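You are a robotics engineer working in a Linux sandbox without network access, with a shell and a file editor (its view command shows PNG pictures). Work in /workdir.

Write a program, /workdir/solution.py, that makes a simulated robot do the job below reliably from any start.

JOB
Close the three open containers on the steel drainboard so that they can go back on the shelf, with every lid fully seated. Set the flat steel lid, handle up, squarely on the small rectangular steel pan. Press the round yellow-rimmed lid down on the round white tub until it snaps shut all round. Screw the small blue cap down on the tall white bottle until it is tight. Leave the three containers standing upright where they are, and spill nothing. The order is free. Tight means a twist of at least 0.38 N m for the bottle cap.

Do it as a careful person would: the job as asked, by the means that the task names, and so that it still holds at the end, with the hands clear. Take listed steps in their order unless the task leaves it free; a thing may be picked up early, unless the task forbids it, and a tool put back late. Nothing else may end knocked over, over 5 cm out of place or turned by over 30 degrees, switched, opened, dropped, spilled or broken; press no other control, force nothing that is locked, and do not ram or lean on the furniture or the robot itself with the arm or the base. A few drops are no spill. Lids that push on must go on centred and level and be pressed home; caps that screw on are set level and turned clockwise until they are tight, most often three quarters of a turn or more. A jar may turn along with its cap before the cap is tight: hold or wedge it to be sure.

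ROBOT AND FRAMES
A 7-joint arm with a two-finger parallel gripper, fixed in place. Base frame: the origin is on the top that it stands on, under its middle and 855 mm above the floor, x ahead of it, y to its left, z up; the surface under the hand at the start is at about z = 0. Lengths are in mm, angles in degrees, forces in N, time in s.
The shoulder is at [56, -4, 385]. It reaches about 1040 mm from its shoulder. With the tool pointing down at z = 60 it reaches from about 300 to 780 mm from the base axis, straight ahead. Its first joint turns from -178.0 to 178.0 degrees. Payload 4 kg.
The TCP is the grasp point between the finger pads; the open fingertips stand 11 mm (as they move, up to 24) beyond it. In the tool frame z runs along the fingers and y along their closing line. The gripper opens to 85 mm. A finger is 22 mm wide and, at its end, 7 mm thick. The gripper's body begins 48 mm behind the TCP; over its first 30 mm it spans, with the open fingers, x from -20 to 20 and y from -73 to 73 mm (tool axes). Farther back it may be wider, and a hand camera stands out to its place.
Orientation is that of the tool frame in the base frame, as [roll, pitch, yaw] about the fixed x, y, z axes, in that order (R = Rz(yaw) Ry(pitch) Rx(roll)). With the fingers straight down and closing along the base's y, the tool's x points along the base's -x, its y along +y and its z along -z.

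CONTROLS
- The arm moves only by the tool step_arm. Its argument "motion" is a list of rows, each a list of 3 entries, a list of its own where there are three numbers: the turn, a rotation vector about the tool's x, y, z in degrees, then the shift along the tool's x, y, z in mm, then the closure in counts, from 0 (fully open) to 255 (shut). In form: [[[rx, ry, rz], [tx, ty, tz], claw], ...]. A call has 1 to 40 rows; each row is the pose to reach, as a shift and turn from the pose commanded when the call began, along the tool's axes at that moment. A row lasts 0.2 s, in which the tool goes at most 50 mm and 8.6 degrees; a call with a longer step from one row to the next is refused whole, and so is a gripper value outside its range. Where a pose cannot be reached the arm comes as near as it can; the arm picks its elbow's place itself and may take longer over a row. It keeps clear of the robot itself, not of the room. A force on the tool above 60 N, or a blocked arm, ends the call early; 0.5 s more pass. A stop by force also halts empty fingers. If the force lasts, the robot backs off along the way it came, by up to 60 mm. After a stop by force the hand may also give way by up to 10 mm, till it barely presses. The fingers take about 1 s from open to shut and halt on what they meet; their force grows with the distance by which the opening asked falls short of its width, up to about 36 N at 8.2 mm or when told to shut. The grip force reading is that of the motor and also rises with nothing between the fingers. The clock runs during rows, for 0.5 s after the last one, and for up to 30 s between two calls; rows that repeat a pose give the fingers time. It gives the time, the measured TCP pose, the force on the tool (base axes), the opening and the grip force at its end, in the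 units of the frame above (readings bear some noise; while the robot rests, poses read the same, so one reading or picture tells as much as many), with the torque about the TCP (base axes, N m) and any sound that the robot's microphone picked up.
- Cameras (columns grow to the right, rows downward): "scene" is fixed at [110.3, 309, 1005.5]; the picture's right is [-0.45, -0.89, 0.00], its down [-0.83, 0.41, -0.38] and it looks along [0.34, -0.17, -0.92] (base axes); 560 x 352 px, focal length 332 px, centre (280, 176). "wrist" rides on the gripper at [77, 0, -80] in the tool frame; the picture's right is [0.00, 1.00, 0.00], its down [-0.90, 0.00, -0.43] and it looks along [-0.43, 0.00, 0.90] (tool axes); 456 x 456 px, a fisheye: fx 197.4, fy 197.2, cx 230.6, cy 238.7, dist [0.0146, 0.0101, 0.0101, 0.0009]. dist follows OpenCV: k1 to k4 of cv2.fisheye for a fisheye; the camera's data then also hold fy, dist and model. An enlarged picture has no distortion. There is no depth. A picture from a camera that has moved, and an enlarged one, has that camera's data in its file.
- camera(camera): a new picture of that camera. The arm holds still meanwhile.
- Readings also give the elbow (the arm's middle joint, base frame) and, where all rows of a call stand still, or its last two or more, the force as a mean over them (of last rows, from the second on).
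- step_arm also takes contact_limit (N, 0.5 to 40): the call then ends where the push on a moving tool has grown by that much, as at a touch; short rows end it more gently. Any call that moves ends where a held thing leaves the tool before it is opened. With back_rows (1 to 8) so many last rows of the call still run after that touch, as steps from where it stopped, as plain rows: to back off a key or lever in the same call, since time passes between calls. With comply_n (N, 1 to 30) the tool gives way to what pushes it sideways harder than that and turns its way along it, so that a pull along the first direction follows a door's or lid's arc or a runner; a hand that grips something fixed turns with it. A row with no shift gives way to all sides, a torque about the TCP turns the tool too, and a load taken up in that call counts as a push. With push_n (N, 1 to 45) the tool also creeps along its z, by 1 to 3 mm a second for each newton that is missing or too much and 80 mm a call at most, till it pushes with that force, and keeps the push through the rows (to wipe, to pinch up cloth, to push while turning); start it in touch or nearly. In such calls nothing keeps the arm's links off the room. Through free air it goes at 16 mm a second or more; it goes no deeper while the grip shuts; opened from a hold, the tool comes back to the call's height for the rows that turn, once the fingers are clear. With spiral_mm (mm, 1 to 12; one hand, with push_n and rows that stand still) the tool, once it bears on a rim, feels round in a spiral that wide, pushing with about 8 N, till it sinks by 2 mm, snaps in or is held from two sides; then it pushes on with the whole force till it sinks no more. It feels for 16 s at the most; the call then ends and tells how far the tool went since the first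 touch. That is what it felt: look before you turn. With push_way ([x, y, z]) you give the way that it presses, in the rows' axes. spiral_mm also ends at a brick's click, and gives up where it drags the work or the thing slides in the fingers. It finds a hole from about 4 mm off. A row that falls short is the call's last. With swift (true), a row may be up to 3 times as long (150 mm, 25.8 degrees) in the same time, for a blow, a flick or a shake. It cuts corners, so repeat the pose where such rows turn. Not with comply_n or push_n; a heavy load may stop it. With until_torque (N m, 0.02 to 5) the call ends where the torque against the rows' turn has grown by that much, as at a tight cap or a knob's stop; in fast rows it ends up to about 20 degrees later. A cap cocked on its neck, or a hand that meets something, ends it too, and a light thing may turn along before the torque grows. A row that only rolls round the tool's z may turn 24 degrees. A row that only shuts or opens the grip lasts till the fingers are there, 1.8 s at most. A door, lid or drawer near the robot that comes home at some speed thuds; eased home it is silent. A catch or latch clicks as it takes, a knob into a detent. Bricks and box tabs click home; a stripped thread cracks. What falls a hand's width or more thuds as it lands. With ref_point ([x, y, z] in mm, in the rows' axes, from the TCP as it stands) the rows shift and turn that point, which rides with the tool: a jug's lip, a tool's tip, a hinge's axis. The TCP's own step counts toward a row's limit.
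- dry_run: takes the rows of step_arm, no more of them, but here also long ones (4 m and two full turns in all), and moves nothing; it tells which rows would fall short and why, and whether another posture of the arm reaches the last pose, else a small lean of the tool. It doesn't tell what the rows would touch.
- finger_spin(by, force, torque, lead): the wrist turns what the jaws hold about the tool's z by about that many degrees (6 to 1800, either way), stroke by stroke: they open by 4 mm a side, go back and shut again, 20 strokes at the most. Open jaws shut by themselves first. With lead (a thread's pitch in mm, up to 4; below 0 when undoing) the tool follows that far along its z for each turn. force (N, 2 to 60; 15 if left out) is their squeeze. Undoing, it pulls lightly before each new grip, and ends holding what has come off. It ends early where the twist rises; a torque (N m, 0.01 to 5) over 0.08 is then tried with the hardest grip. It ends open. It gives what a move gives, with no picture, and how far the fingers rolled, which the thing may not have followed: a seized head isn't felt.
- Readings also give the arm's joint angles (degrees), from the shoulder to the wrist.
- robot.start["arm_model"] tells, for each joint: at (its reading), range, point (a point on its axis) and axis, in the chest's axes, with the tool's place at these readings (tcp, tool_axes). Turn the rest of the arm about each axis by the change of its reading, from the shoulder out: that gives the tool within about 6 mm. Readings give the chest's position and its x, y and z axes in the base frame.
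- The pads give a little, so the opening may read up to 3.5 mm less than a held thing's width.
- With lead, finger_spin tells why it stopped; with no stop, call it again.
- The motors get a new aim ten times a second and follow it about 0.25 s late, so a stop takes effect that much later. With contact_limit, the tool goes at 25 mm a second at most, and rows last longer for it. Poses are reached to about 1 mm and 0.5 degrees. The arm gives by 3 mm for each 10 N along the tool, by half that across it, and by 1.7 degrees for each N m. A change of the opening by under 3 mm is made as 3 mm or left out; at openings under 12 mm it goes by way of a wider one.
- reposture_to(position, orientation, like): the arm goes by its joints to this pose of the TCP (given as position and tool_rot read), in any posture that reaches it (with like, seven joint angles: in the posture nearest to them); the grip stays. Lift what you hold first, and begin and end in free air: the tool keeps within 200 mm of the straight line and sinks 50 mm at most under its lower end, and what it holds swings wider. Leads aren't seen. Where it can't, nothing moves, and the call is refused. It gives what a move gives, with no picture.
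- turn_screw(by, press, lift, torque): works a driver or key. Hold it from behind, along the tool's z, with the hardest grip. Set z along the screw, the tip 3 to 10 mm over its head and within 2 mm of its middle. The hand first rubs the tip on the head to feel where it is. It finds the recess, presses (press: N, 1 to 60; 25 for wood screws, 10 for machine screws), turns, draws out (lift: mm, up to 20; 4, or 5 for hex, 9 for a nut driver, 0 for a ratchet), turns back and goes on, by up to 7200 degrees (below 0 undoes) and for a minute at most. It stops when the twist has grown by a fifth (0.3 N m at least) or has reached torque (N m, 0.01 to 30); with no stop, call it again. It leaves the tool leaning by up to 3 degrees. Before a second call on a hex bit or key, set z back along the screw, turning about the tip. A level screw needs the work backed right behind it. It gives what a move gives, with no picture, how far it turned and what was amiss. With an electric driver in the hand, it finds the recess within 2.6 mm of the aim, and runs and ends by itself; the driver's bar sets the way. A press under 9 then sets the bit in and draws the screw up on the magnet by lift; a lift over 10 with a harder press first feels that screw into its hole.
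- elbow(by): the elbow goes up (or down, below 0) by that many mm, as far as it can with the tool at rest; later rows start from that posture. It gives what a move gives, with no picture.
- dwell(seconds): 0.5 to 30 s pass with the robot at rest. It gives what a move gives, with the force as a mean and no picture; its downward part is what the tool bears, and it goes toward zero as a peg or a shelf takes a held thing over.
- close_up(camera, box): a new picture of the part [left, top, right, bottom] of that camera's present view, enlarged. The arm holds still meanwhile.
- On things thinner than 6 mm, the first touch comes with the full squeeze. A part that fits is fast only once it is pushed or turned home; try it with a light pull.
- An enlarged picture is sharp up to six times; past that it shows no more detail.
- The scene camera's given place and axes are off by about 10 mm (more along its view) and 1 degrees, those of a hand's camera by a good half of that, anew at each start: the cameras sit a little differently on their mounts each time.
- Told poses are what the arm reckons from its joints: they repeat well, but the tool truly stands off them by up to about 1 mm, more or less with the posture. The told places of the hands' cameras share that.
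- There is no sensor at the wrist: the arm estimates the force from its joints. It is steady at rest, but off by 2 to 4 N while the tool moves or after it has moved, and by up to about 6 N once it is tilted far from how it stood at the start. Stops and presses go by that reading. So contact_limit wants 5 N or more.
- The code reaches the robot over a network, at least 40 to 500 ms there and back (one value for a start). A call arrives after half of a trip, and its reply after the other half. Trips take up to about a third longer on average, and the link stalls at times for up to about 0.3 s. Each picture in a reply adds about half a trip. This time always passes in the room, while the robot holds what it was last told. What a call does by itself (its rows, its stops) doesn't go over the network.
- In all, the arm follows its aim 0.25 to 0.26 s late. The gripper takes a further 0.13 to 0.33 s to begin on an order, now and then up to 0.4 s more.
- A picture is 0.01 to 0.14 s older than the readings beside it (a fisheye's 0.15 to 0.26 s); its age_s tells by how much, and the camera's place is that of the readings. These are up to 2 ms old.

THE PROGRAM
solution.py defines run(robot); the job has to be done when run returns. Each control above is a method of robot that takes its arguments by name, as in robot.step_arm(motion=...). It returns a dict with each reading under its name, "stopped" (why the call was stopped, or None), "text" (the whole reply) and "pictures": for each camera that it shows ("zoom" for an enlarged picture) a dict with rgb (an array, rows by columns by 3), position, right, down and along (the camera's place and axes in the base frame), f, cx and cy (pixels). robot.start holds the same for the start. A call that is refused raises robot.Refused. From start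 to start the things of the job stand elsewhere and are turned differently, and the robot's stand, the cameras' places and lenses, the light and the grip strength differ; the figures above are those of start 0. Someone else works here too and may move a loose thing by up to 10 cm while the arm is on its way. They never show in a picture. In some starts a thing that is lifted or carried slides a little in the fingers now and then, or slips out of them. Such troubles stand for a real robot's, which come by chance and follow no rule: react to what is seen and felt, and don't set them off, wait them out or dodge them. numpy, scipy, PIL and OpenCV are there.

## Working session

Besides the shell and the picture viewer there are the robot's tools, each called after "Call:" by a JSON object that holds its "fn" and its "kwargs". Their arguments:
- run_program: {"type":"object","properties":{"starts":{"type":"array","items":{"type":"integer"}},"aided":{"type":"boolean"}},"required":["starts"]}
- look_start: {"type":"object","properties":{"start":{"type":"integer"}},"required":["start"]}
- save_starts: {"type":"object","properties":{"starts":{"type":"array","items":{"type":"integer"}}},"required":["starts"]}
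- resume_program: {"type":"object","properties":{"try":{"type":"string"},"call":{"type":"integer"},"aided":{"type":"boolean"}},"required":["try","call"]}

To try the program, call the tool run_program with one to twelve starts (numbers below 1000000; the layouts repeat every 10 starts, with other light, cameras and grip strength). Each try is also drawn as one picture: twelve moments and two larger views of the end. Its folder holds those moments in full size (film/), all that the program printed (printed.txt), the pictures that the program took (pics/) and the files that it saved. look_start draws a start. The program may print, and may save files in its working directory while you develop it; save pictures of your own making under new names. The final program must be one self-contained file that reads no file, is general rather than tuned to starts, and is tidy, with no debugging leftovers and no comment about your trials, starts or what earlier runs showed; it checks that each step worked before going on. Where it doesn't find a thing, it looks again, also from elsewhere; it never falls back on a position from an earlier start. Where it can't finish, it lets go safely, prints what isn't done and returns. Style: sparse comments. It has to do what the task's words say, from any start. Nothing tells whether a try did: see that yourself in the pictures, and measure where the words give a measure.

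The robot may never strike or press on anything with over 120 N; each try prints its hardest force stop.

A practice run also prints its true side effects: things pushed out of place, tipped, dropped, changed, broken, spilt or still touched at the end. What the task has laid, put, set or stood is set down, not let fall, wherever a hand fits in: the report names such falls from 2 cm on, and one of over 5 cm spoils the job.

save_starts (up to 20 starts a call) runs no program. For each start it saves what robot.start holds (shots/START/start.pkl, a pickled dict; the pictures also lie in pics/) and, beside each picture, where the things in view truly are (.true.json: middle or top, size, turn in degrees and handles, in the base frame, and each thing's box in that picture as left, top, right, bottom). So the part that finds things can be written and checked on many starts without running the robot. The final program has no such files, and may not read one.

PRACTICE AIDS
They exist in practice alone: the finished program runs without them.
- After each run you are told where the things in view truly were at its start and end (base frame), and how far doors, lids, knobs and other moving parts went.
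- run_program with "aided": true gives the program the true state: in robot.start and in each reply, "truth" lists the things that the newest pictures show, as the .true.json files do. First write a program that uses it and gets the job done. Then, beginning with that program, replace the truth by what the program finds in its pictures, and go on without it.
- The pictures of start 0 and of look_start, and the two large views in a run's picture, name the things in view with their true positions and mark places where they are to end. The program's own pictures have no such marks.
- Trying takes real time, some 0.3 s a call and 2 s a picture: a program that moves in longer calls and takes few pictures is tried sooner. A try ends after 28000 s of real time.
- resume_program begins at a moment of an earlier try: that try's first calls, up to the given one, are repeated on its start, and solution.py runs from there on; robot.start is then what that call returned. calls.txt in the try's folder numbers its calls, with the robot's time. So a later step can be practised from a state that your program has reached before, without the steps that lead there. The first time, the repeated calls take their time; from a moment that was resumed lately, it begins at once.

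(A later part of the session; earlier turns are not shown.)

```bash
cd /workdir; cat dev/base.py; cat dev/lib.py; cat dev/v1.py; cat dev/mock.py; ls runs; ls runs/023* | head -30
```

```text
import numpy as np, cv2, pickle, time
from scipy.spatial.transform import Rotation as Rot

def rot_of(r): return Rot.from_euler('xyz', r['tool_rot'], degrees=True).as_matrix()
def Rz(a): return Rot.from_euler('z', a, degrees=True).as_matrix()
def Ry(a): return Rot.from_euler('y', a, degrees=True).as_matrix()
def Rx(a): return Rot.from_euler('x', a, degrees=True).as_matrix()
DOWN = np.diag([-1., 1., -1.])
def down(yaw=0., lean=0.):
    # yaw: heading of -tool x; lean>0 tips the fingers toward the heading
    return Rz(yaw) @ Ry(-lean) @ DOWN

class Arm:
    def __init__(s, robot):
        s.r = robot; s.last = robot.start
        s.p = np.array(s.last['position'], float); s.R = rot_of(s.last); s.claw = 0
    def sync(s):
        s.p = np.array(s.last['position'], float); s.R = rot_of(s.last)
    def rows(s, poses, **kw):
        m = []
        for p, R, c in poses:
            m.append([list(map(float, Rot.from_matrix(s.R.T @ R).as_rotvec(degrees=True))), list(map(float, s.R.T @ (p - s.p))), int(c)])
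        s.last = s.r.step_arm(motion=m, **kw)
        s.p, s.R, s.claw = np.array(poses[-1][0], float), poses[-1][1], poses[-1][2]
        if s.last['stopped'] or 'push_n' in kw:
            s.sync()
        return s.last
    def go(s, p=None, R=None, claw=None, step=40., turn=8., hold=0, **kw):
        p = s.p if p is None else np.array(p, float); R = s.R if R is None else R
        claw = s.claw if claw is None else claw
        rv = Rot.from_matrix(s.R.T @ R).as_rotvec()
        n = max(1, int(np.ceil(max(np.linalg.norm(p - s.p) / step, np.degrees(np.linalg.norm(rv)) / turn))))
        poses = [(s.p + (p - s.p) * k / n, s.R @ Rot.from_rotvec(rv * k / n).as_matrix(), claw) for k in range(1, n + 1)]
        poses += [poses[-1]] * hold
        for i in range(0, len(poses), 40):
            r = s.rows(poses[i:i + 40], **kw)
            if r['stopped']: break
        return r
    def say(s, tag=''):
        l = s.last
        print(tag, 't', l['time'], 'p', l['position'], l['tool_rot'], 'F', l['wrist_force'], 'T', l['wrist_torque'], 'w', l['width'], 'g', l['grasp_force'], 'J', l['joint angles'], extra(l))

def project(pic, P):
    P = np.asarray(P, float) - pic['position']
    x, y, z = P @ pic['right'], P @ pic['down'], P @ pic['along']
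    if pic.get('model') == 'fisheye':
        r = np.hypot(x, y) + 1e-9; t = np.arctan2(r, z); k = pic['dist']
        d = t * (1 + k[0]*t**2 + k[1]*t**4 + k[2]*t**6 + k[3]*t**8) / r
        return np.stack([pic['cx'] + pic['f'] * x * d, pic['cy'] + pic['fy'] * y * d], -1)
    return np.stack([pic['cx'] + pic['f'] * x / z, pic['cy'] + pic['f'] * y / z], -1)

def zoom(a, P, rad):
    pic = a.last['pictures']['wrist'] if 'wrist' in a.last.get('pictures', {}) else a.r.camera(camera='wrist')['pictures']['wrist']
    u = project(pic, P); h = rad / np.linalg.norm(np.array(P) - pic['position']) * 197
    return a.r.close_up(camera='wrist', box=[int(v) for v in np.clip([u[0]-h, u[1]-h, u[0]+h, u[1]+h], 0, 456)])

def horiz(az, side, pitch=0):
    z = Rz(az) @ Ry(pitch) @ [1, 0, 0]; y = Rz(az) @ Ry(pitch) @ [0, 0, side]; return np.c_[np.cross(y, z), y, z]
def repo(a, K, p, R, q0):
    q, e = K.ik(np.array(p, float), R, q0, pull=0.3)
    a.last = a.r.reposture_to(position=list(map(float, p)), orientation=list(map(float, Rot.from_matrix(R).as_euler('xyz', degrees=True))), like=list(map(float, q)))
    a.sync(); a.say('repo')
def counts(w): return int(np.clip(round(255 * (1 - w / 85.)), 0, 255))
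def truth(a, cam='wrist'):
    r = a.r.camera(camera=cam)
    return {t['name']: t for t in r['truth']}
def tell(a, names, cam='wrist'):
    T = truth(a, cam)
    print('   TRUTH', [(n, T[n]['centre'], T[n].get('yaw'), T[n].get('tilt')) for n in names if n in T]); return T
def extra(r):
    return [l for l in r['text'].split('\n') if l.split(':')[0] not in ('time','position','tool_rot','wrist_force','wrist_torque','width','grasp_force','joint angles','elbow','chest position','chest axes',"joints allow a turn about the tool's z of")]
import glob, pickle, json, time, sys
from PIL import Image
for _f in sorted(glob.glob('/workdir/src/*.py')):
    exec(compile(open(_f).read(), _f, 'exec'))
def loadpic(f):
    p = json.load(open(f.replace('.png', '.json')))
    for k in ('position','right','down','along','dist'):
        if k in p: p[k] = np.array(p[k], float)
    p['rgb'] = np.array(Image.open(f).convert('RGB')); return p
def shot(s): return pickle.load(open(f'/workdir/shots/{s}/start.pkl', 'rb'))
def shot_truth(s):
    T = {}
    for c in ('wrist', 'scene'):
        for t in json.load(open(f'/workdir/shots/{s}/pics/000_{c}.true.json'))['things']: T[t['name']] = t
    return T
FR = {l: (-648, 146, 0) for l in range(7)}; FR[1] = (-648, 196, 0); FR[7] = (-598, 146, 0); FR[8] = (-598, 146, -45); FR[9] = (-598, 196, -45)
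def true_room(s):
    x, y, a = FR[s % 10]; o = turn('z', a) @ [-x, -y, 0]; return np.array([o[0], o[1], a])
np.set_printoptions(precision=2, suppress=True, linewidth=170)
DATA = sorted([f for f in glob.glob('/workdir/runs/019_*/log.pkl') + glob.glob('/workdir/runs/020_*/log.pkl') if '019_start6/' not in f], key=lambda f: int(f.split('start')[1].split('/')[0]))
def load(f):
    d = pickle.load(open(f, 'rb')); s = int(f.split('start')[1].split('/')[0])
    class R: start = dict(d['start'], pictures=dict(wrist=d['log'][0]['pic']))
    arm = Arm(R, Space([])); eyes = Eyes(R, arm)
    try: eyes.error = pickle.load(open('/workdir/dev/cal.pkl', 'rb'))[s]
    except Exception: pass
    L = {e['tag']: e for e in d['log']}
    def view(tag, masked=True):
        e = L[tag]; arm.joints, arm.width, arm.position, arm.rotation = e['joints'], e['width'], e['position'], e['rotation']
        return eyes.view(e['pic'], 'scene' if tag.endswith('scene') else 'wrist') if masked else eyes.on_hand(e['pic'])
    return s, L, view, eyes
# usage: v1.py log.pkl out.png index... : draws logged sights with the true outlines
exec(open('dev/lib.py').read())
NAMES = {'blue cap': 'bottle cap', 'yellow lid': 'lid', 'bottle': 'pot detergent bottle', 'tub': 'soda crystals tub', 'pan': 'sixth size steel pan', 'steel lid': 'steel pan lid'}
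log = pickle.load(open(sys.argv[1], 'rb')); T = {t.name: t for t in make_things()}; ims = []
for c in map(int, sys.argv[3:]):
    e = [x for x in log if x['call'] == c][0]; v = View(e['pic']).mount(e['error']); t = T[e['name']]; tr = e['truth'][NAMES[e['name']]]
    k = 440 / v.rgb.shape[0]; im = cv2.resize(v.rgb.astype(np.uint8), None, fx=k, fy=k)
    for o in t.fine:
        o = replace(o, z=o.z + e['foot']); pose = np.array([*tr['centre'][:2], tr['yaw']])
        p = complex(*pose[:2]) + o.points[::3] * np.exp(1j * np.radians(pose[2]))
        for q in v.project(np.column_stack([p.real, p.imag, 0 * p.real + o.z])): cv2.circle(im, tuple(np.int32((q + .5) * k)), 0, (0, 255, 0), 2)
        for q in trace(v, o, pose, 2.5): cv2.circle(im, tuple(np.int32((q + .5) * k)), 0, (255, 0, 0), 1)
    ims.append(cv2.resize(im, (440, 440)))
while len(ims) % 3 and len(ims) > 3: ims.append(0 * ims[0])
Image.fromarray(np.vstack([np.hstack(ims[i:i + 3]) for i in range(0, len(ims), 3)])).save(sys.argv[2])
# kinematic mock: python dev/mock.py first last  (seed>=10 moves one thing)
exec(open('/workdir/dev/lib.py').read())
import io, contextlib, traceback
KEY = {'blue cap': 'cap', 'yellow lid': 'lid', 'bottle': 'bottle', 'tub': 'tub', 'pan': 'pan', 'steel lid': 'plate'}
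LAY = {}
for f in DATA:
    s = int(f.split('start')[1].split('/')[0])
    if s % 10 not in LAY and s != 19: LAY[s % 10] = [e for e in pickle.load(open(f, 'rb'))['log'] if e['tag'] == 'survey5 wrist'][0]['truth']
class Mock:
    class Refused(Exception): pass
    def __init__(s, seed):
        s.start = shot(seed % 40); s.K = Kinematics(s.start); s.q = np.array(s.start['joint angles']); s.w = 85.; s.calls = 0; s.short = 0
        s.T = {k: np.array(v, float) for k, v in LAY[seed % 10].items()}; s.moved = None; s.hold = None
        sp = Space([]); sp.room = true_room(seed); rng = np.random.default_rng(seed)
        R = dict(cap=23, lid=59, bottle=42, tub=56, pan=100, plate=100)
        while seed >= 10:
            k = rng.choice(list(R)); p = s.T[k] + np.r_[heading(rng.uniform(0, 360))[:2] * rng.uniform(40, 100), 0]; x, y, _ = sp.to_room(at(p, 0))
            if x < 10 - R[k] and R[k] < y < 726 - R[k] and x > -690 + R[k] and box_gaps(at(p, 20), STAND[None])[0] > R[k] and all(apart(p, s.T[m]) > R[k] + R[m] for m in R if m != k):
                s.T[k] = p; s.moved = k; break
    def reply(s, stopped=None):
        p, R = (a[0] for a in s.K.forward(s.q[None])[:2]); s.calls += 1
        return {'position': p, 'tool_rot': Rotation.from_matrix(R).as_euler('xyz', degrees=True), 'joint angles': s.q, 'wrist_force': [0, 0, 0], 'wrist_torque': [0, 0, .6], 'width': s.w, 'stopped': stopped, 'text': 'heard: snap'}
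    def reposture_to(s, position, orientation, like): s.q = np.array(like); s.watch(); return s.reply()
    def watch(s):
        a = s.worker.arm
        if a.space.surveyed:
            c, r, _ = s.K.balls(s.q[None], hand_balls(s.w)); g = min(post_gaps(c[0], [(*s.T['bottle'][:2], 40, 185)]).min(1) - r); s.gap = min(getattr(s, 'gap', 999), g if s.worker.cap in a.space.things and not s.worker.cap.on else 999)
    def step_arm(s, motion, **k):
        p, R = (a[0] for a in s.K.forward(s.q[None])[:2])
        for rv, t, claw in motion:
            q, ok = s.K.inverse(s.q[None], (p + R @ t)[None], (R @ Rotation.from_rotvec(rv, degrees=True).as_matrix())[None], 6); s.q = q[0]; s.watch()
            if not ok[0]: s.short += 1; break
        s.w = max(85 * (1 - claw / 255), s.hold or 0)
        if s.w > (s.hold or 0): s.hold = None
        if k.get('push_n') == 18: s.T['lid'][:2] += .9 * (R @ motion[-1][1])[:2]
        return s.reply('touch' if k.get('contact_limit') == 5 or 'until_torque' in k else None)
def trial(seed):
    robot = Mock(seed)
    def truth(t): return robot.T[KEY[t.name]] * (1, 1, t.square) if not t.on else t.on.pose.copy()
    Eyes.find_room = lambda self, v: setattr(self.space, 'room', true_room(seed)); Eyes.refine_room = lambda *a: 0
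    Eyes.view = Eyes.look = lambda *a: 0
    def search(self):
        for t in self.space.things[::-1]: t.pose = truth(t)
        self.space.surveyed = True
    Scout.search = search; Scout.calibrate = lambda self, lid: setattr(self, 'calibrated', True)
    Scout.sight = lambda self, t, *a: truth(t); Scout.bottle_strayed = lambda *a: False
    def grip(self, thing, width, *a, **k): robot.hold = width; return GRIP(self, thing, width, *a, **k)
    Worker.grip = grip
    w = robot.worker = Worker(robot); t0 = time.time(); out = []
    for job in (w.close_tub, w.close_pan, w.close_bottle):
        try:
            w.clear_hand()
            if not w.space.surveyed: w.scout.survey()
            with contextlib.redirect_stdout(io.StringIO()): job()
        except Trouble as e:
            out.append(f"{e} @ {[f.name for f in traceback.extract_tb(e.__traceback__)][1:]}"); w.held and w.hand_over()
    print(seed, robot.moved, 'calls', robot.calls, 'short', robot.short, 'bottle gap', round(robot.gap), 'cpu', round(time.time() - t0), out, flush=True)
GRIP = Worker.grip
for seed in (range(int(sys.argv[1]), int(sys.argv[2])) if len(sys.argv) == 3 else map(int, sys.argv[2:])): trial(seed)
002_start0
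003_start0
004_start0
005_start0
006_start0
007_start0
008_start0
009_start0
010_start0
011_start0
012_start0
013_start0
014_start0
015_start0
016_start0
018_start0
018_start7
019_start0
019_start1
019_start11
019_start19
019_start2
019_start3
019_start4
019_start5
019_start6
019_start7
019_start8
019_start9
020_start10
020_start12
020_start13
020_start14
020_start15
020_start16
020_start17
020_start18
020_start21
020_start28
020_start29
020_start36
021_start0
022_start0
023_start0
023_start1
runs/023_start0:
calls.txt
film
film.png
log.pkl
pics
printed.txt
solution.py

runs/023_start1:
calls.txt
film
film.png
log.pkl
pics
printed.txt
solution.py
```

```bash
cd /workdir; for f in e4 e5 e6 e7 e8 e9 e10; do echo "--- $f"; cat dev/$f.py; done
```

```text
--- e4
def run(robot):
    a = Arm(robot); K = Kin(robot.start)
    T = {t['name']: t for t in robot.start['truth']}
    C = np.array(T['bottle cap']['centre']); B = np.array(T['pot detergent bottle']['centre'])
    N = ['bottle cap', 'pot detergent bottle']
    a.go([330, 150, 300])
    az = np.degrees(np.arctan2(C[1], C[0] - 60))
    repo(a, K, [C[0], C[1], 250], down(az - 90), [az, 20, 0, 100, 0, 60, 90])
    a.go([C[0], C[1], 80], claw=counts(65)); a.say()
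    a.go([C[0], C[1], 25], step=10, hold=1); a.say()
    a.go(claw=255, hold=2); a.say('grip')
    a.go([C[0], C[1], 300]); a.say('lift')
    tell(a, N); zoom(a, a.p + [0, 0, -10], 45)
    az = np.degrees(np.arctan2(B[1], B[0] - 60))
    a.go([B[0], B[1], 290], down(az - 35), hold=2); a.say('over')
    tell(a, N); zoom(a, a.p + [0, 0, -25], 45)
    a.go([B[0], B[1], 270], hold=2); a.say('near')
    a.go([B[0], B[1], 235], step=2, contact_limit=6); a.say('touch')
    tell(a, N); zoom(a, a.p + [0, 0, -25], 45)
    a.go(hold=6, push_n=15); a.say('push')
    for k in range(9):
        a.go(R=a.R @ Rz(30), turn=8, push_n=20, until_torque=0.5); a.say(f'turn {k}')
        if k % 2 == 0 or a.last['stopped']: tell(a, N)
        if a.last['stopped']: break
    zoom(a, a.p + [0, 0, -25], 45)
--- e5
def run(robot):
    a = Arm(robot); a.claw = 255
    N = ['bottle cap', 'pot detergent bottle']
    def rep(tag):
        l = a.last; T = truth(a); rel = (T[N[0]]['yaw'] - T[N[1]]['yaw']) % 360
        tz = [robot.dwell(seconds=0.5)['wrist_torque'][2] for _ in range(3)]
        print(tag, l['position'], l['tool_rot'][2], 'F', l['wrist_force'], 'Tz', l['wrist_torque'][2], tz, 'rel', rel, 'bot', T[N[1]]['yaw'], 'cap', T[N[0]]['yaw'], T[N[0]]['centre'], extra(l))
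    a.go(hold=8, push_n=42); rep('push')
    for k in range(14):
        a.go(R=a.R @ Rz(4), turn=2, push_n=42); rep(f'turn {k}')
    a.go(a.p + [0, 0, 1], claw=counts(70), hold=4); rep('open')
    a.go(a.p + [0, 0, 40]); rep('up')
--- e6
def run(robot):
    a = Arm(robot); K = Kin(robot.start)
    T = {t['name']: t for t in robot.start['truth']}
    N = ['lid', 'soda crystals tub']
    L = np.array(T['lid']['centre'])
    a.go([380, 20, 300])
    repo(a, K, [L[0], L[1], 250], down(-85), [0, 20, 0, 100, 0, 60, 90])
    L = np.array(tell(a, N)['lid']['centre'])
    for k in range(2):
        a.go([L[0], L[1] + 8, 45], down(-90), claw=counts(30), hold=2)
        a.go([L[0], L[1] + 8, 25], step=2, contact_limit=5)
        a.go(hold=4, push_n=18)
        a.go(a.p + [370 - L[0], -123 - L[1], 0], step=12, push_n=18)
        a.go(a.p + [0, 0, 20], step=5)
        a.go(a.p + [0, 0, 40], hold=2); a.sync()
        L = np.array(tell(a, N)['lid']['centre'])
    a.go([370, -150, 250])
    R = horiz(60, -1); z = R[:, 2]
    repo(a, K, [370, -200, 250], R, [-70, 60, 0, 100, 120, -90, -100])
    G = L - z * (59 - 14 + 24.4); G[2] = 5.5
    a.go(G - z * 45 + [0, 0, 80], claw=counts(40)); a.go(G - z * 45, step=15, hold=2)
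    a.go(G, step=6, hold=2, contact_limit=8); a.say('at'); tell(a, N)
    a.go(claw=255, hold=2); a.say('grip'); tell(a, N)
    a.go(G + [0, 0, 30], step=6); tell(a, N)
    a.go(G + [0, 0, 160], step=25, hold=2); a.say('up'); T = tell(a, N); zoom(a, a.p + z * 60, 90)
    robot.camera(camera='scene')
    off = a.R.T @ (np.array(T['lid']['centre']) - a.last['position']); print('off', off)
    U = np.array(T[N[1]]['centre']); R = horiz(80, -1)
    P = U - R @ off; P[2] = 160
    a.go(P, R, step=25, hold=2); a.say('over'); T = tell(a, N); zoom(a, a.p + R[:, 2] * 60, 90)
    robot.camera(camera='scene')
--- e7
def run(robot):
    a = Arm(robot); K = Kin(robot.start)
    T = {t['name']: t for t in robot.start['truth']}
    N = ['lid']
    L = np.array(T['lid']['centre'])
    a.go([380, 20, 300])
    repo(a, K, [L[0], L[1], 250], down(-85), [0, 20, 0, 100, 0, 60, 90])
    sgn = -1
    for w, push, step in [(30, 8, 12), (30, 8, 4), (30, 15, 12), (30, 15, 4), (0, 8, 6), (30, 4, 6), (60, 12, 6), (30, 0, 6)]:
        L = np.array(truth(a)['lid']['centre'])
        a.go([L[0], L[1], 45], down(-90), claw=counts(w), hold=2)
        a.go([L[0], L[1], 20], step=2, contact_limit=5)
        kw = dict(push_n=push) if push else {}
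        if push: a.go(hold=4, **kw)
        else: a.go(a.p - [0, 0, 5])
        p0 = np.array(a.last['position']); out = []
        for k in range(2):
            a.go(a.p + [0, sgn * 40, 0], step=step, **kw)
            out.append((np.round(np.array(a.last['position']) - p0, 1).tolist(), (np.array(truth(a)['lid']['centre']) - L)[:2].tolist(), a.last['wrist_force']))
        print(w, push, step, out)
        a.go(a.p + [0, 0, 15], step=5); a.go(a.p + [0, 0, 30], hold=2); a.sync(); sgn = -sgn
--- e8
def run(robot):
    a = Arm(robot); a.claw = 255
    N = ['lid', 'soda crystals tub']
    U = np.array([386., 177, 0])
    R = horiz(AZ, -1, PITCH); h = Rz(AZ)[:, 0]; s = Rz(AZ)[:, 1]
    P = U - h * (69.5 * np.cos(np.radians(PITCH)) - FAR) + s * LAT
    a.go(P + [0, 0, 145], R, step=10, hold=2)
    a.go(P + [0, 0, 127.5], step=2, hold=2, contact_limit=6); a.say('low'); tell(a, N)
    a.go(claw=counts(16), hold=3); 
    a.go(a.p - h * 35, step=2, hold=2); tell(a, N); zoom(a, a.p + R[:, 2] * 80, 75)
    a.go(a.p - h * 20 + [0, 0, 30], step=10); a.go(a.p + [0, 0, 100], hold=1)
    K = Kin(pickle.loads(START))
    repo(a, K, U + [0, 0, 250], down(-65), [25, 20, 0, 100, 0, 60, 90])
    a.go(U + [0, 0, 150], claw=counts(20), hold=1); a.go(U + [0, 0, 120], step=0.8, contact_limit=5); a.say('touch'); tell(a, N)
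    for f in (8, 15, 30):
        a.go(hold=5, push_n=f); print(f, a.last['position'], extra(a.last)); tell(a, N)
    a.go(a.p + [0, 0, 35], step=10, hold=2); a.sync(); tell(a, N)
    if RIM:
      for k in range(4):
        Q = U + Rz(90 * k)[:, 0] * 42
        a.go(Q + [0, 0, 143], hold=1); a.go(hold=12, push_n=25); print(k, a.last['position'], extra(a.last)); tell(a, N)
        a.go(a.p + [0, 0, 30], step=10, hold=2); a.sync()
--- e9
def run(robot):
    a = Arm(robot); K = Kin(robot.start)
    T = {t['name']: t for t in robot.start['truth']}
    N = ['steel pan lid', 'sixth size steel pan']
    L = np.array(T[N[0]]['centre']); L[2] = 0; ly = T[N[0]]['yaw']
    a.go([340, 250, 300])
    repo(a, K, [L[0], L[1], 250], down(-81), [55, 20, 0, 100, 0, 60, 45])
    a.go(L + [0, 0, 120], down(ly + 180), claw=255)
    L = np.array(tell(a, N)[N[0]]['centre']); L[2] = 0
    a.go(L + [0, 45, 45], hold=1); a.go(L + [0, 45, 20], step=1.5, contact_limit=5); a.say('plate')
    a.go(L + [0, 45, 80]); a.go(L + [0, 0, 80], hold=1);  a.go(L + [0, 0, 40], step=2, contact_limit=5); a.say('handle')
    a.go(L + [0, 0, 80], claw=counts(40), hold=2); zoom(a, L + [0, 0, 20], 60)
    a.go(L + [0, 0, 37], step=8, hold=1); a.go(claw=255, hold=2); a.say('grip'); tell(a, N)
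    a.go(L + [0, 0, 170], step=25, hold=3); a.say('up'); T = tell(a, N); zoom(a, a.p + [0, 0, -30], 130)
    T = truth(a, 'scene'); P = np.array(T[N[1]]['centre']); P[2] = 0; py = T[N[1]]['yaw']
    a.go(P + [0, 0, 170], down(py), hold=3); a.say('over'); tell(a, N); zoom(a, a.p + [0, 0, -50], 130)
    for dx, dy, da in [(0, 0, 0), (4, 0, 0), (0, 4, 0), (8, 0, 0), (0, 8, 0), (12, 0, 0), (0, 0, 5), (0, 0, 10)]:
        Q = P + Rz(py) @ [dx, dy, 0]
        a.go(Q + [0, 0, 112], down(py + da), hold=2); f0 = a.last['wrist_force'][2]
        a.go(Q + [0, 0, 85], step=1.5, contact_limit=6); print(dx, dy, da, a.last['position'], f0, a.last['wrist_force'], extra(a.last)[0][:30]); tell(a, N)
        a.go(a.p + [0, 0, 18], step=5)
    a.go(P + [0, 0, 112], down(py), hold=2); a.go(P + [0, 0, 85], step=1.5, contact_limit=6)
    a.go(claw=counts(40), hold=3); a.go(P + [0, 0, 200], hold=2); tell(a, N); zoom(a, P + [0, 0, 65], 130)
--- e10
def best(K, p, R):
    rng = np.random.default_rng(0); out = []
    for k in range(25):
        q0 = [rng.uniform(-90,30), 30, rng.uniform(-60,60), 90, rng.uniform(-170,170), rng.uniform(-100,100), rng.uniform(-170,170)]
        q,e = K.ik(np.array(p, float),R,q0,pull=0.3)
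        if e<2e-3: out.append((np.minimum(q-K.range[:,0],K.range[:,1]-q).min(),q))
    return max(out, key=lambda o: o[0])[1]
def run(robot):
    a = Arm(robot); K = Kin(robot.start)
    a.go([330, 50, 400], claw=255)
    R = horiz(50, -1, 0); z = R[:, 2]
    repo(a, K, [330, 100, 650], R, best(K, [330, 100, 650], R))
    for h in (715, 730, 745, 760, 780):
        a.go([380, 100, h], R, hold=1); a.go([460, 100, h], step=5, contact_limit=6)
        print('front', h, np.round(np.array(a.last['position']) + 24 * z, 1), bool(a.last['stopped']), a.last['joint angles'])
        a.go([380, 100, h])
    a.go([380, 100, 640]); R = horiz(50, -1, -30); z = R[:, 2]
    for x in (445, 480, 560):
        a.go([x, 150, 660], R, hold=1); a.go([x, 150, 790], step=5, contact_limit=6)
        print('under', x, np.round(np.array(a.last['position']) + 24 * z, 1), bool(a.last['stopped']), a.last['joint angles'])
        a.go([x, 150, 660])
    R = horiz(20, -1, 35); z = R[:, 2]
    a.go([560, 0, 550], horiz(35, -1, 0)); 
    for h in (400, 215, 170, 130, 70):
        a.go([640, -60, h], R, hold=1); a.go([760, -60, h], step=5, contact_limit=6)
        print('wall', h, np.round(np.array(a.last['position']) + 24 * z, 1), bool(a.last['stopped']), a.last['joint angles'])
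        a.go([640, -60, h])
    a.go([600, -50, 330]); a.go([450, 0, 330])
    repo(a, K, [400, 0, 300], down(-90), [0, 20, 0, 100, 0, 60, 90])
    for P in ([520, -290], [570, -330], [400, -148], [400, -160]):
        a.go(P + [300], hold=1); 
        if P[0] == 400: a.go(P + [50])
        a.go(P + [150 if P[0] > 400 else -10], step=5, contact_limit=6)
        print('down', np.round(np.array(a.last['position']) - [0, 0, 24], 1), bool(a.last['stopped']))
        a.go(P + [300])
```

View /workdir/runs/023_start1/film.png

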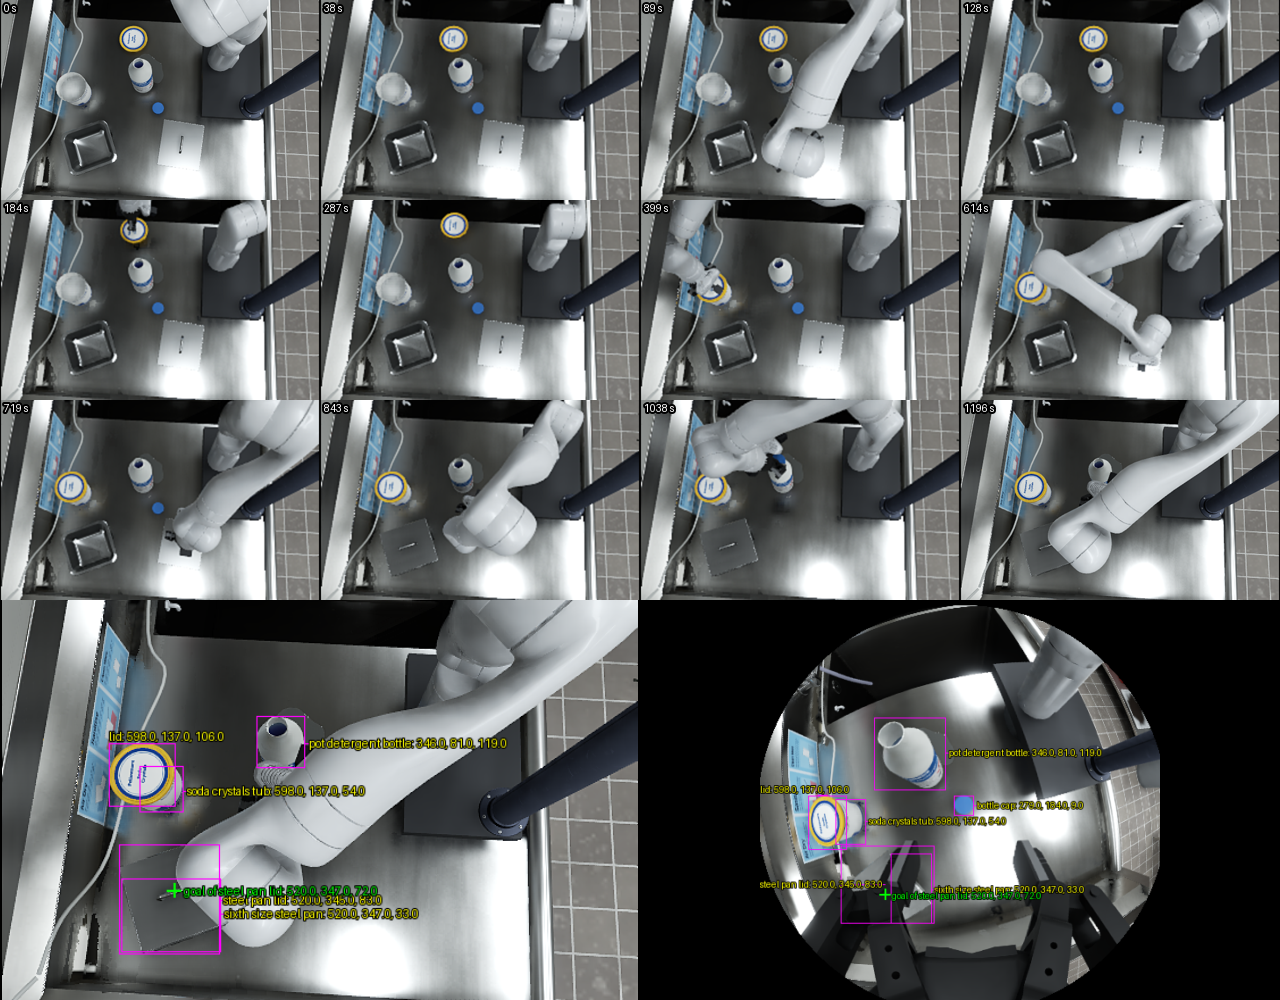

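```bash
cd /workdir; head -60 runs/023_start1/printed.txt | cut -c1-200; head -5 runs/023_start1/calls.txt; tail -3 runs/023_start1/calls.txt
```

```text
[0] t0 survey
[45] t81 calibrate
  [78] t142 sight tub r30 ok sc 0.51 sh 0.90 err [ 0.2 -0.4 -0. ] z 54.0 tilt 0 cam 237
[78] t142 slide_lid_over_edge
  [83] t152 sight yellow lid r30 ok sc 0.62 sh 1.00 err [-0.   0.6  0. ] z 5.0 tilt 0 cam 150
  bottle strayed?
  [88] t157 sight bottle r30 ok sc 0.51 sh 0.88 err [ 0.2  0.7 -0. ] z 119.0 tilt 0 cam 298
  [92] t163 sight yellow lid r30 ok sc 0.62 sh 1.00 err [-0.1  0.8  0. ] z 5.0 tilt 0 cam 149
  [99] t174 sight yellow lid r12 ok sc 0.52 sh 0.82 err [-0.8  0.8 -0. ] z 5.0 tilt 0 cam 45
  [108] t191 sight yellow lid r30 ok sc 0.62 sh 1.00 err [-0.2  1.2 -0. ] z 5.0 tilt 0 cam 150
  [113] t197 sight yellow lid r30 ok sc 0.62 sh 1.00 err [-0.5  1.4 -0. ] z 5.0 tilt 0 cam 150
  [119] t207 sight yellow lid r12 ok sc 0.52 sh 0.82 err [-0.9  1.  -0. ] z 5.0 tilt 0 cam 45
  [123] step_arm [] stopped in row 4: the held thing left the tool; the commanded pose is now the measured one [399.3, -165.0, 42.2] 30.4
  [129] t224 sight yellow lid r30 ok sc 0.62 sh 1.00 err [0.4 1.  0. ] z 5.0 tilt 0 cam 149
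  [134] t233 sight yellow lid r12 ok sc 0.52 sh 0.81 err [-0.3  0.6  0. ] z 5.0 tilt 0 cam 45
  [138] step_arm [] stopped in row 4: the held thing left the tool; the commanded pose is now the measured one [399.1, -164.6, 37.8] 26.5
  [142] t247 sight yellow lid r30 ok sc 0.62 sh 1.00 err [0.2 0.7 0. ] z 5.0 tilt 0 cam 150
  [149] t258 sight yellow lid r12 ok sc 0.52 sh 0.82 err [-0.3  0.4 -0. ] z 5.0 tilt 0 cam 45
  [153] step_arm [] stopped in row 4: the held thing left the tool; the commanded pose is now the measured one [400.4, -164.5, 37.9] 29.6
  [158] t273 sight yellow lid r30 ok sc 0.62 sh 1.00 err [0.4 1.  0. ] z 5.0 tilt 0 cam 150
[158] t273 pinch_lid
  [166] t287 sight yellow lid r12 ok sc 0.58 sh 0.51 err [-3.9 -4.7 -0. ] z 5.0 tilt 0 cam 170
Trouble: the yellow lid is no longer in its place
  [174] t300 sight tub r30 ok sc 0.51 sh 0.88 err [ 0.1 -0.3 -0. ] z 54.0 tilt 0 cam 237
[174] t300 slide_lid_over_edge
  [180] t310 sight yellow lid r30 ok sc 0.62 sh 1.00 err [0.3 0.1 0. ] z 5.0 tilt 0 cam 150
[180] t310 pinch_lid
  [186] t321 sight yellow lid r12 ok sc 0.58 sh 0.53 err [-3.7 -3.9 -0. ] z 5.0 tilt 0 cam 170
[195] t343 lay_lid
  [201] t352 sight tub r12 ok sc 0.50 sh 0.92 err [-2.9 -1.7 -0. ] z 54.0 tilt 0 cam 230
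[206] t368 press_lid
  [216] t385 sight yellow lid r30 ok sc 0.62 sh 1.00 err [ 0.1 -0.1  0. ] z 107.0 tilt 0 cam 251
  [222] step_arm ['heard: snap'] None [597.9, 136.9, 133.2] 0.0
tub True [108.8 108.7 108.7 108.7 108.7 108.6 108.8]
  [259] t480 sight pan r30 ok sc 0.45 sh 0.86 err [ 0.3 -0.  -0.3] z 33.0 tilt 0 cam 245
[259] t480 take_plate
  [264] t488 sight steel lid r30 ok sc 0.37 sh 0.87 err [-0.5 -0.4  0.2] z 18.0 tilt 0 cam 163
  [271] t499 sight steel lid r12 ok sc 0.28 sh 0.73 err [-1.  -0.   0.4] z 18.0 tilt 0 cam 67
  [277] step_arm [] stopped in row 7: the held thing left the tool; the commanded pose is now the measured one [183.5, 313.6, 140.6] 0.0
Trouble: the arm was stopped: stopped in row 7: the held thing left the tool; the commanded pose is now the measured one
[281] t517 survey
  [321] t581 sight pan r30 ok sc 0.44 sh 0.81 err [ 0.8  0.7 -0.3] z 33.0 tilt 0 cam 245
[321] t581 take_plate
  [333] t605 sight steel lid r30 ok sc 0.39 sh 0.91 err [-0.7 -1.3 -0.6] z 18.0 tilt 0 cam 164
  [338] t614 sight steel lid r12 ok sc 0.24 sh 0.69 err [-1.3 -1.4 -0.7] z 18.0 tilt 0 cam 67
  [346] step_arm [] stopped in row 7: the held thing left the tool; the commanded pose is now the measured one [182.3, 311.1, 140.1] 0.0
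Trouble: the arm was stopped: stopped in row 7: the held thing left the tool; the commanded pose is now the measured one
[349] t632 survey
  [393] t706 sight pan r30 ok sc 0.45 sh 0.90 err [-0.3 -0.2 -0.3] z 33.0 tilt 0 cam 245
[393] t706 take_plate
  [400] t716 sight steel lid r30 ok sc 0.38 sh 0.83 err [ 0.9 -0.8 -0.4] z 18.0 tilt 0 cam 163
  [404] t723 sight steel lid r12 ok sc 0.28 sh 0.74 err [ 0.9 -0.1 -0.2] z 18.0 tilt 0 cam 66
  [417] t746 sight pan r30 ok sc 0.28 sh 0.52 err [-0.5 -1.7 -0.6] z 33.0 tilt 0 cam 185
[420] t752 set_plate
  [429] t768 sight steel lid r30 ok sc 0.34 sh 0.77 err [-0.3 -1.  -0.9] z 83.0 tilt 0 cam 228
plate [ 0.2 -1.3 -0.3]
  [436] t780 sight bottle r30 ok sc 0.51 sh 0.83 err [-0.2  0.2  0. ] z 119.0 tilt 0 cam 298
[436] t780 take_cap
  [444] t793 sight blue cap r30 ok sc 0.61 sh 1.00 err [ 0.4 -0.  -0. ] z 9.0 tilt 0 cam 127
  [452] t803 sight blue cap r12 ok sc 0.61 sh 1.00 err [ 1.   0.7 -0. ] z 9.0 tilt 0 cam 53
1 8.3 s reposture_to
2 10.6 s reposture_to
3 12.8 s reposture_to
4 14.8 s reposture_to
5 17.1 s reposture_to
707 1191.6 s step_arm
708 1193.9 s step_arm
709 1196.0 s step_arm
```

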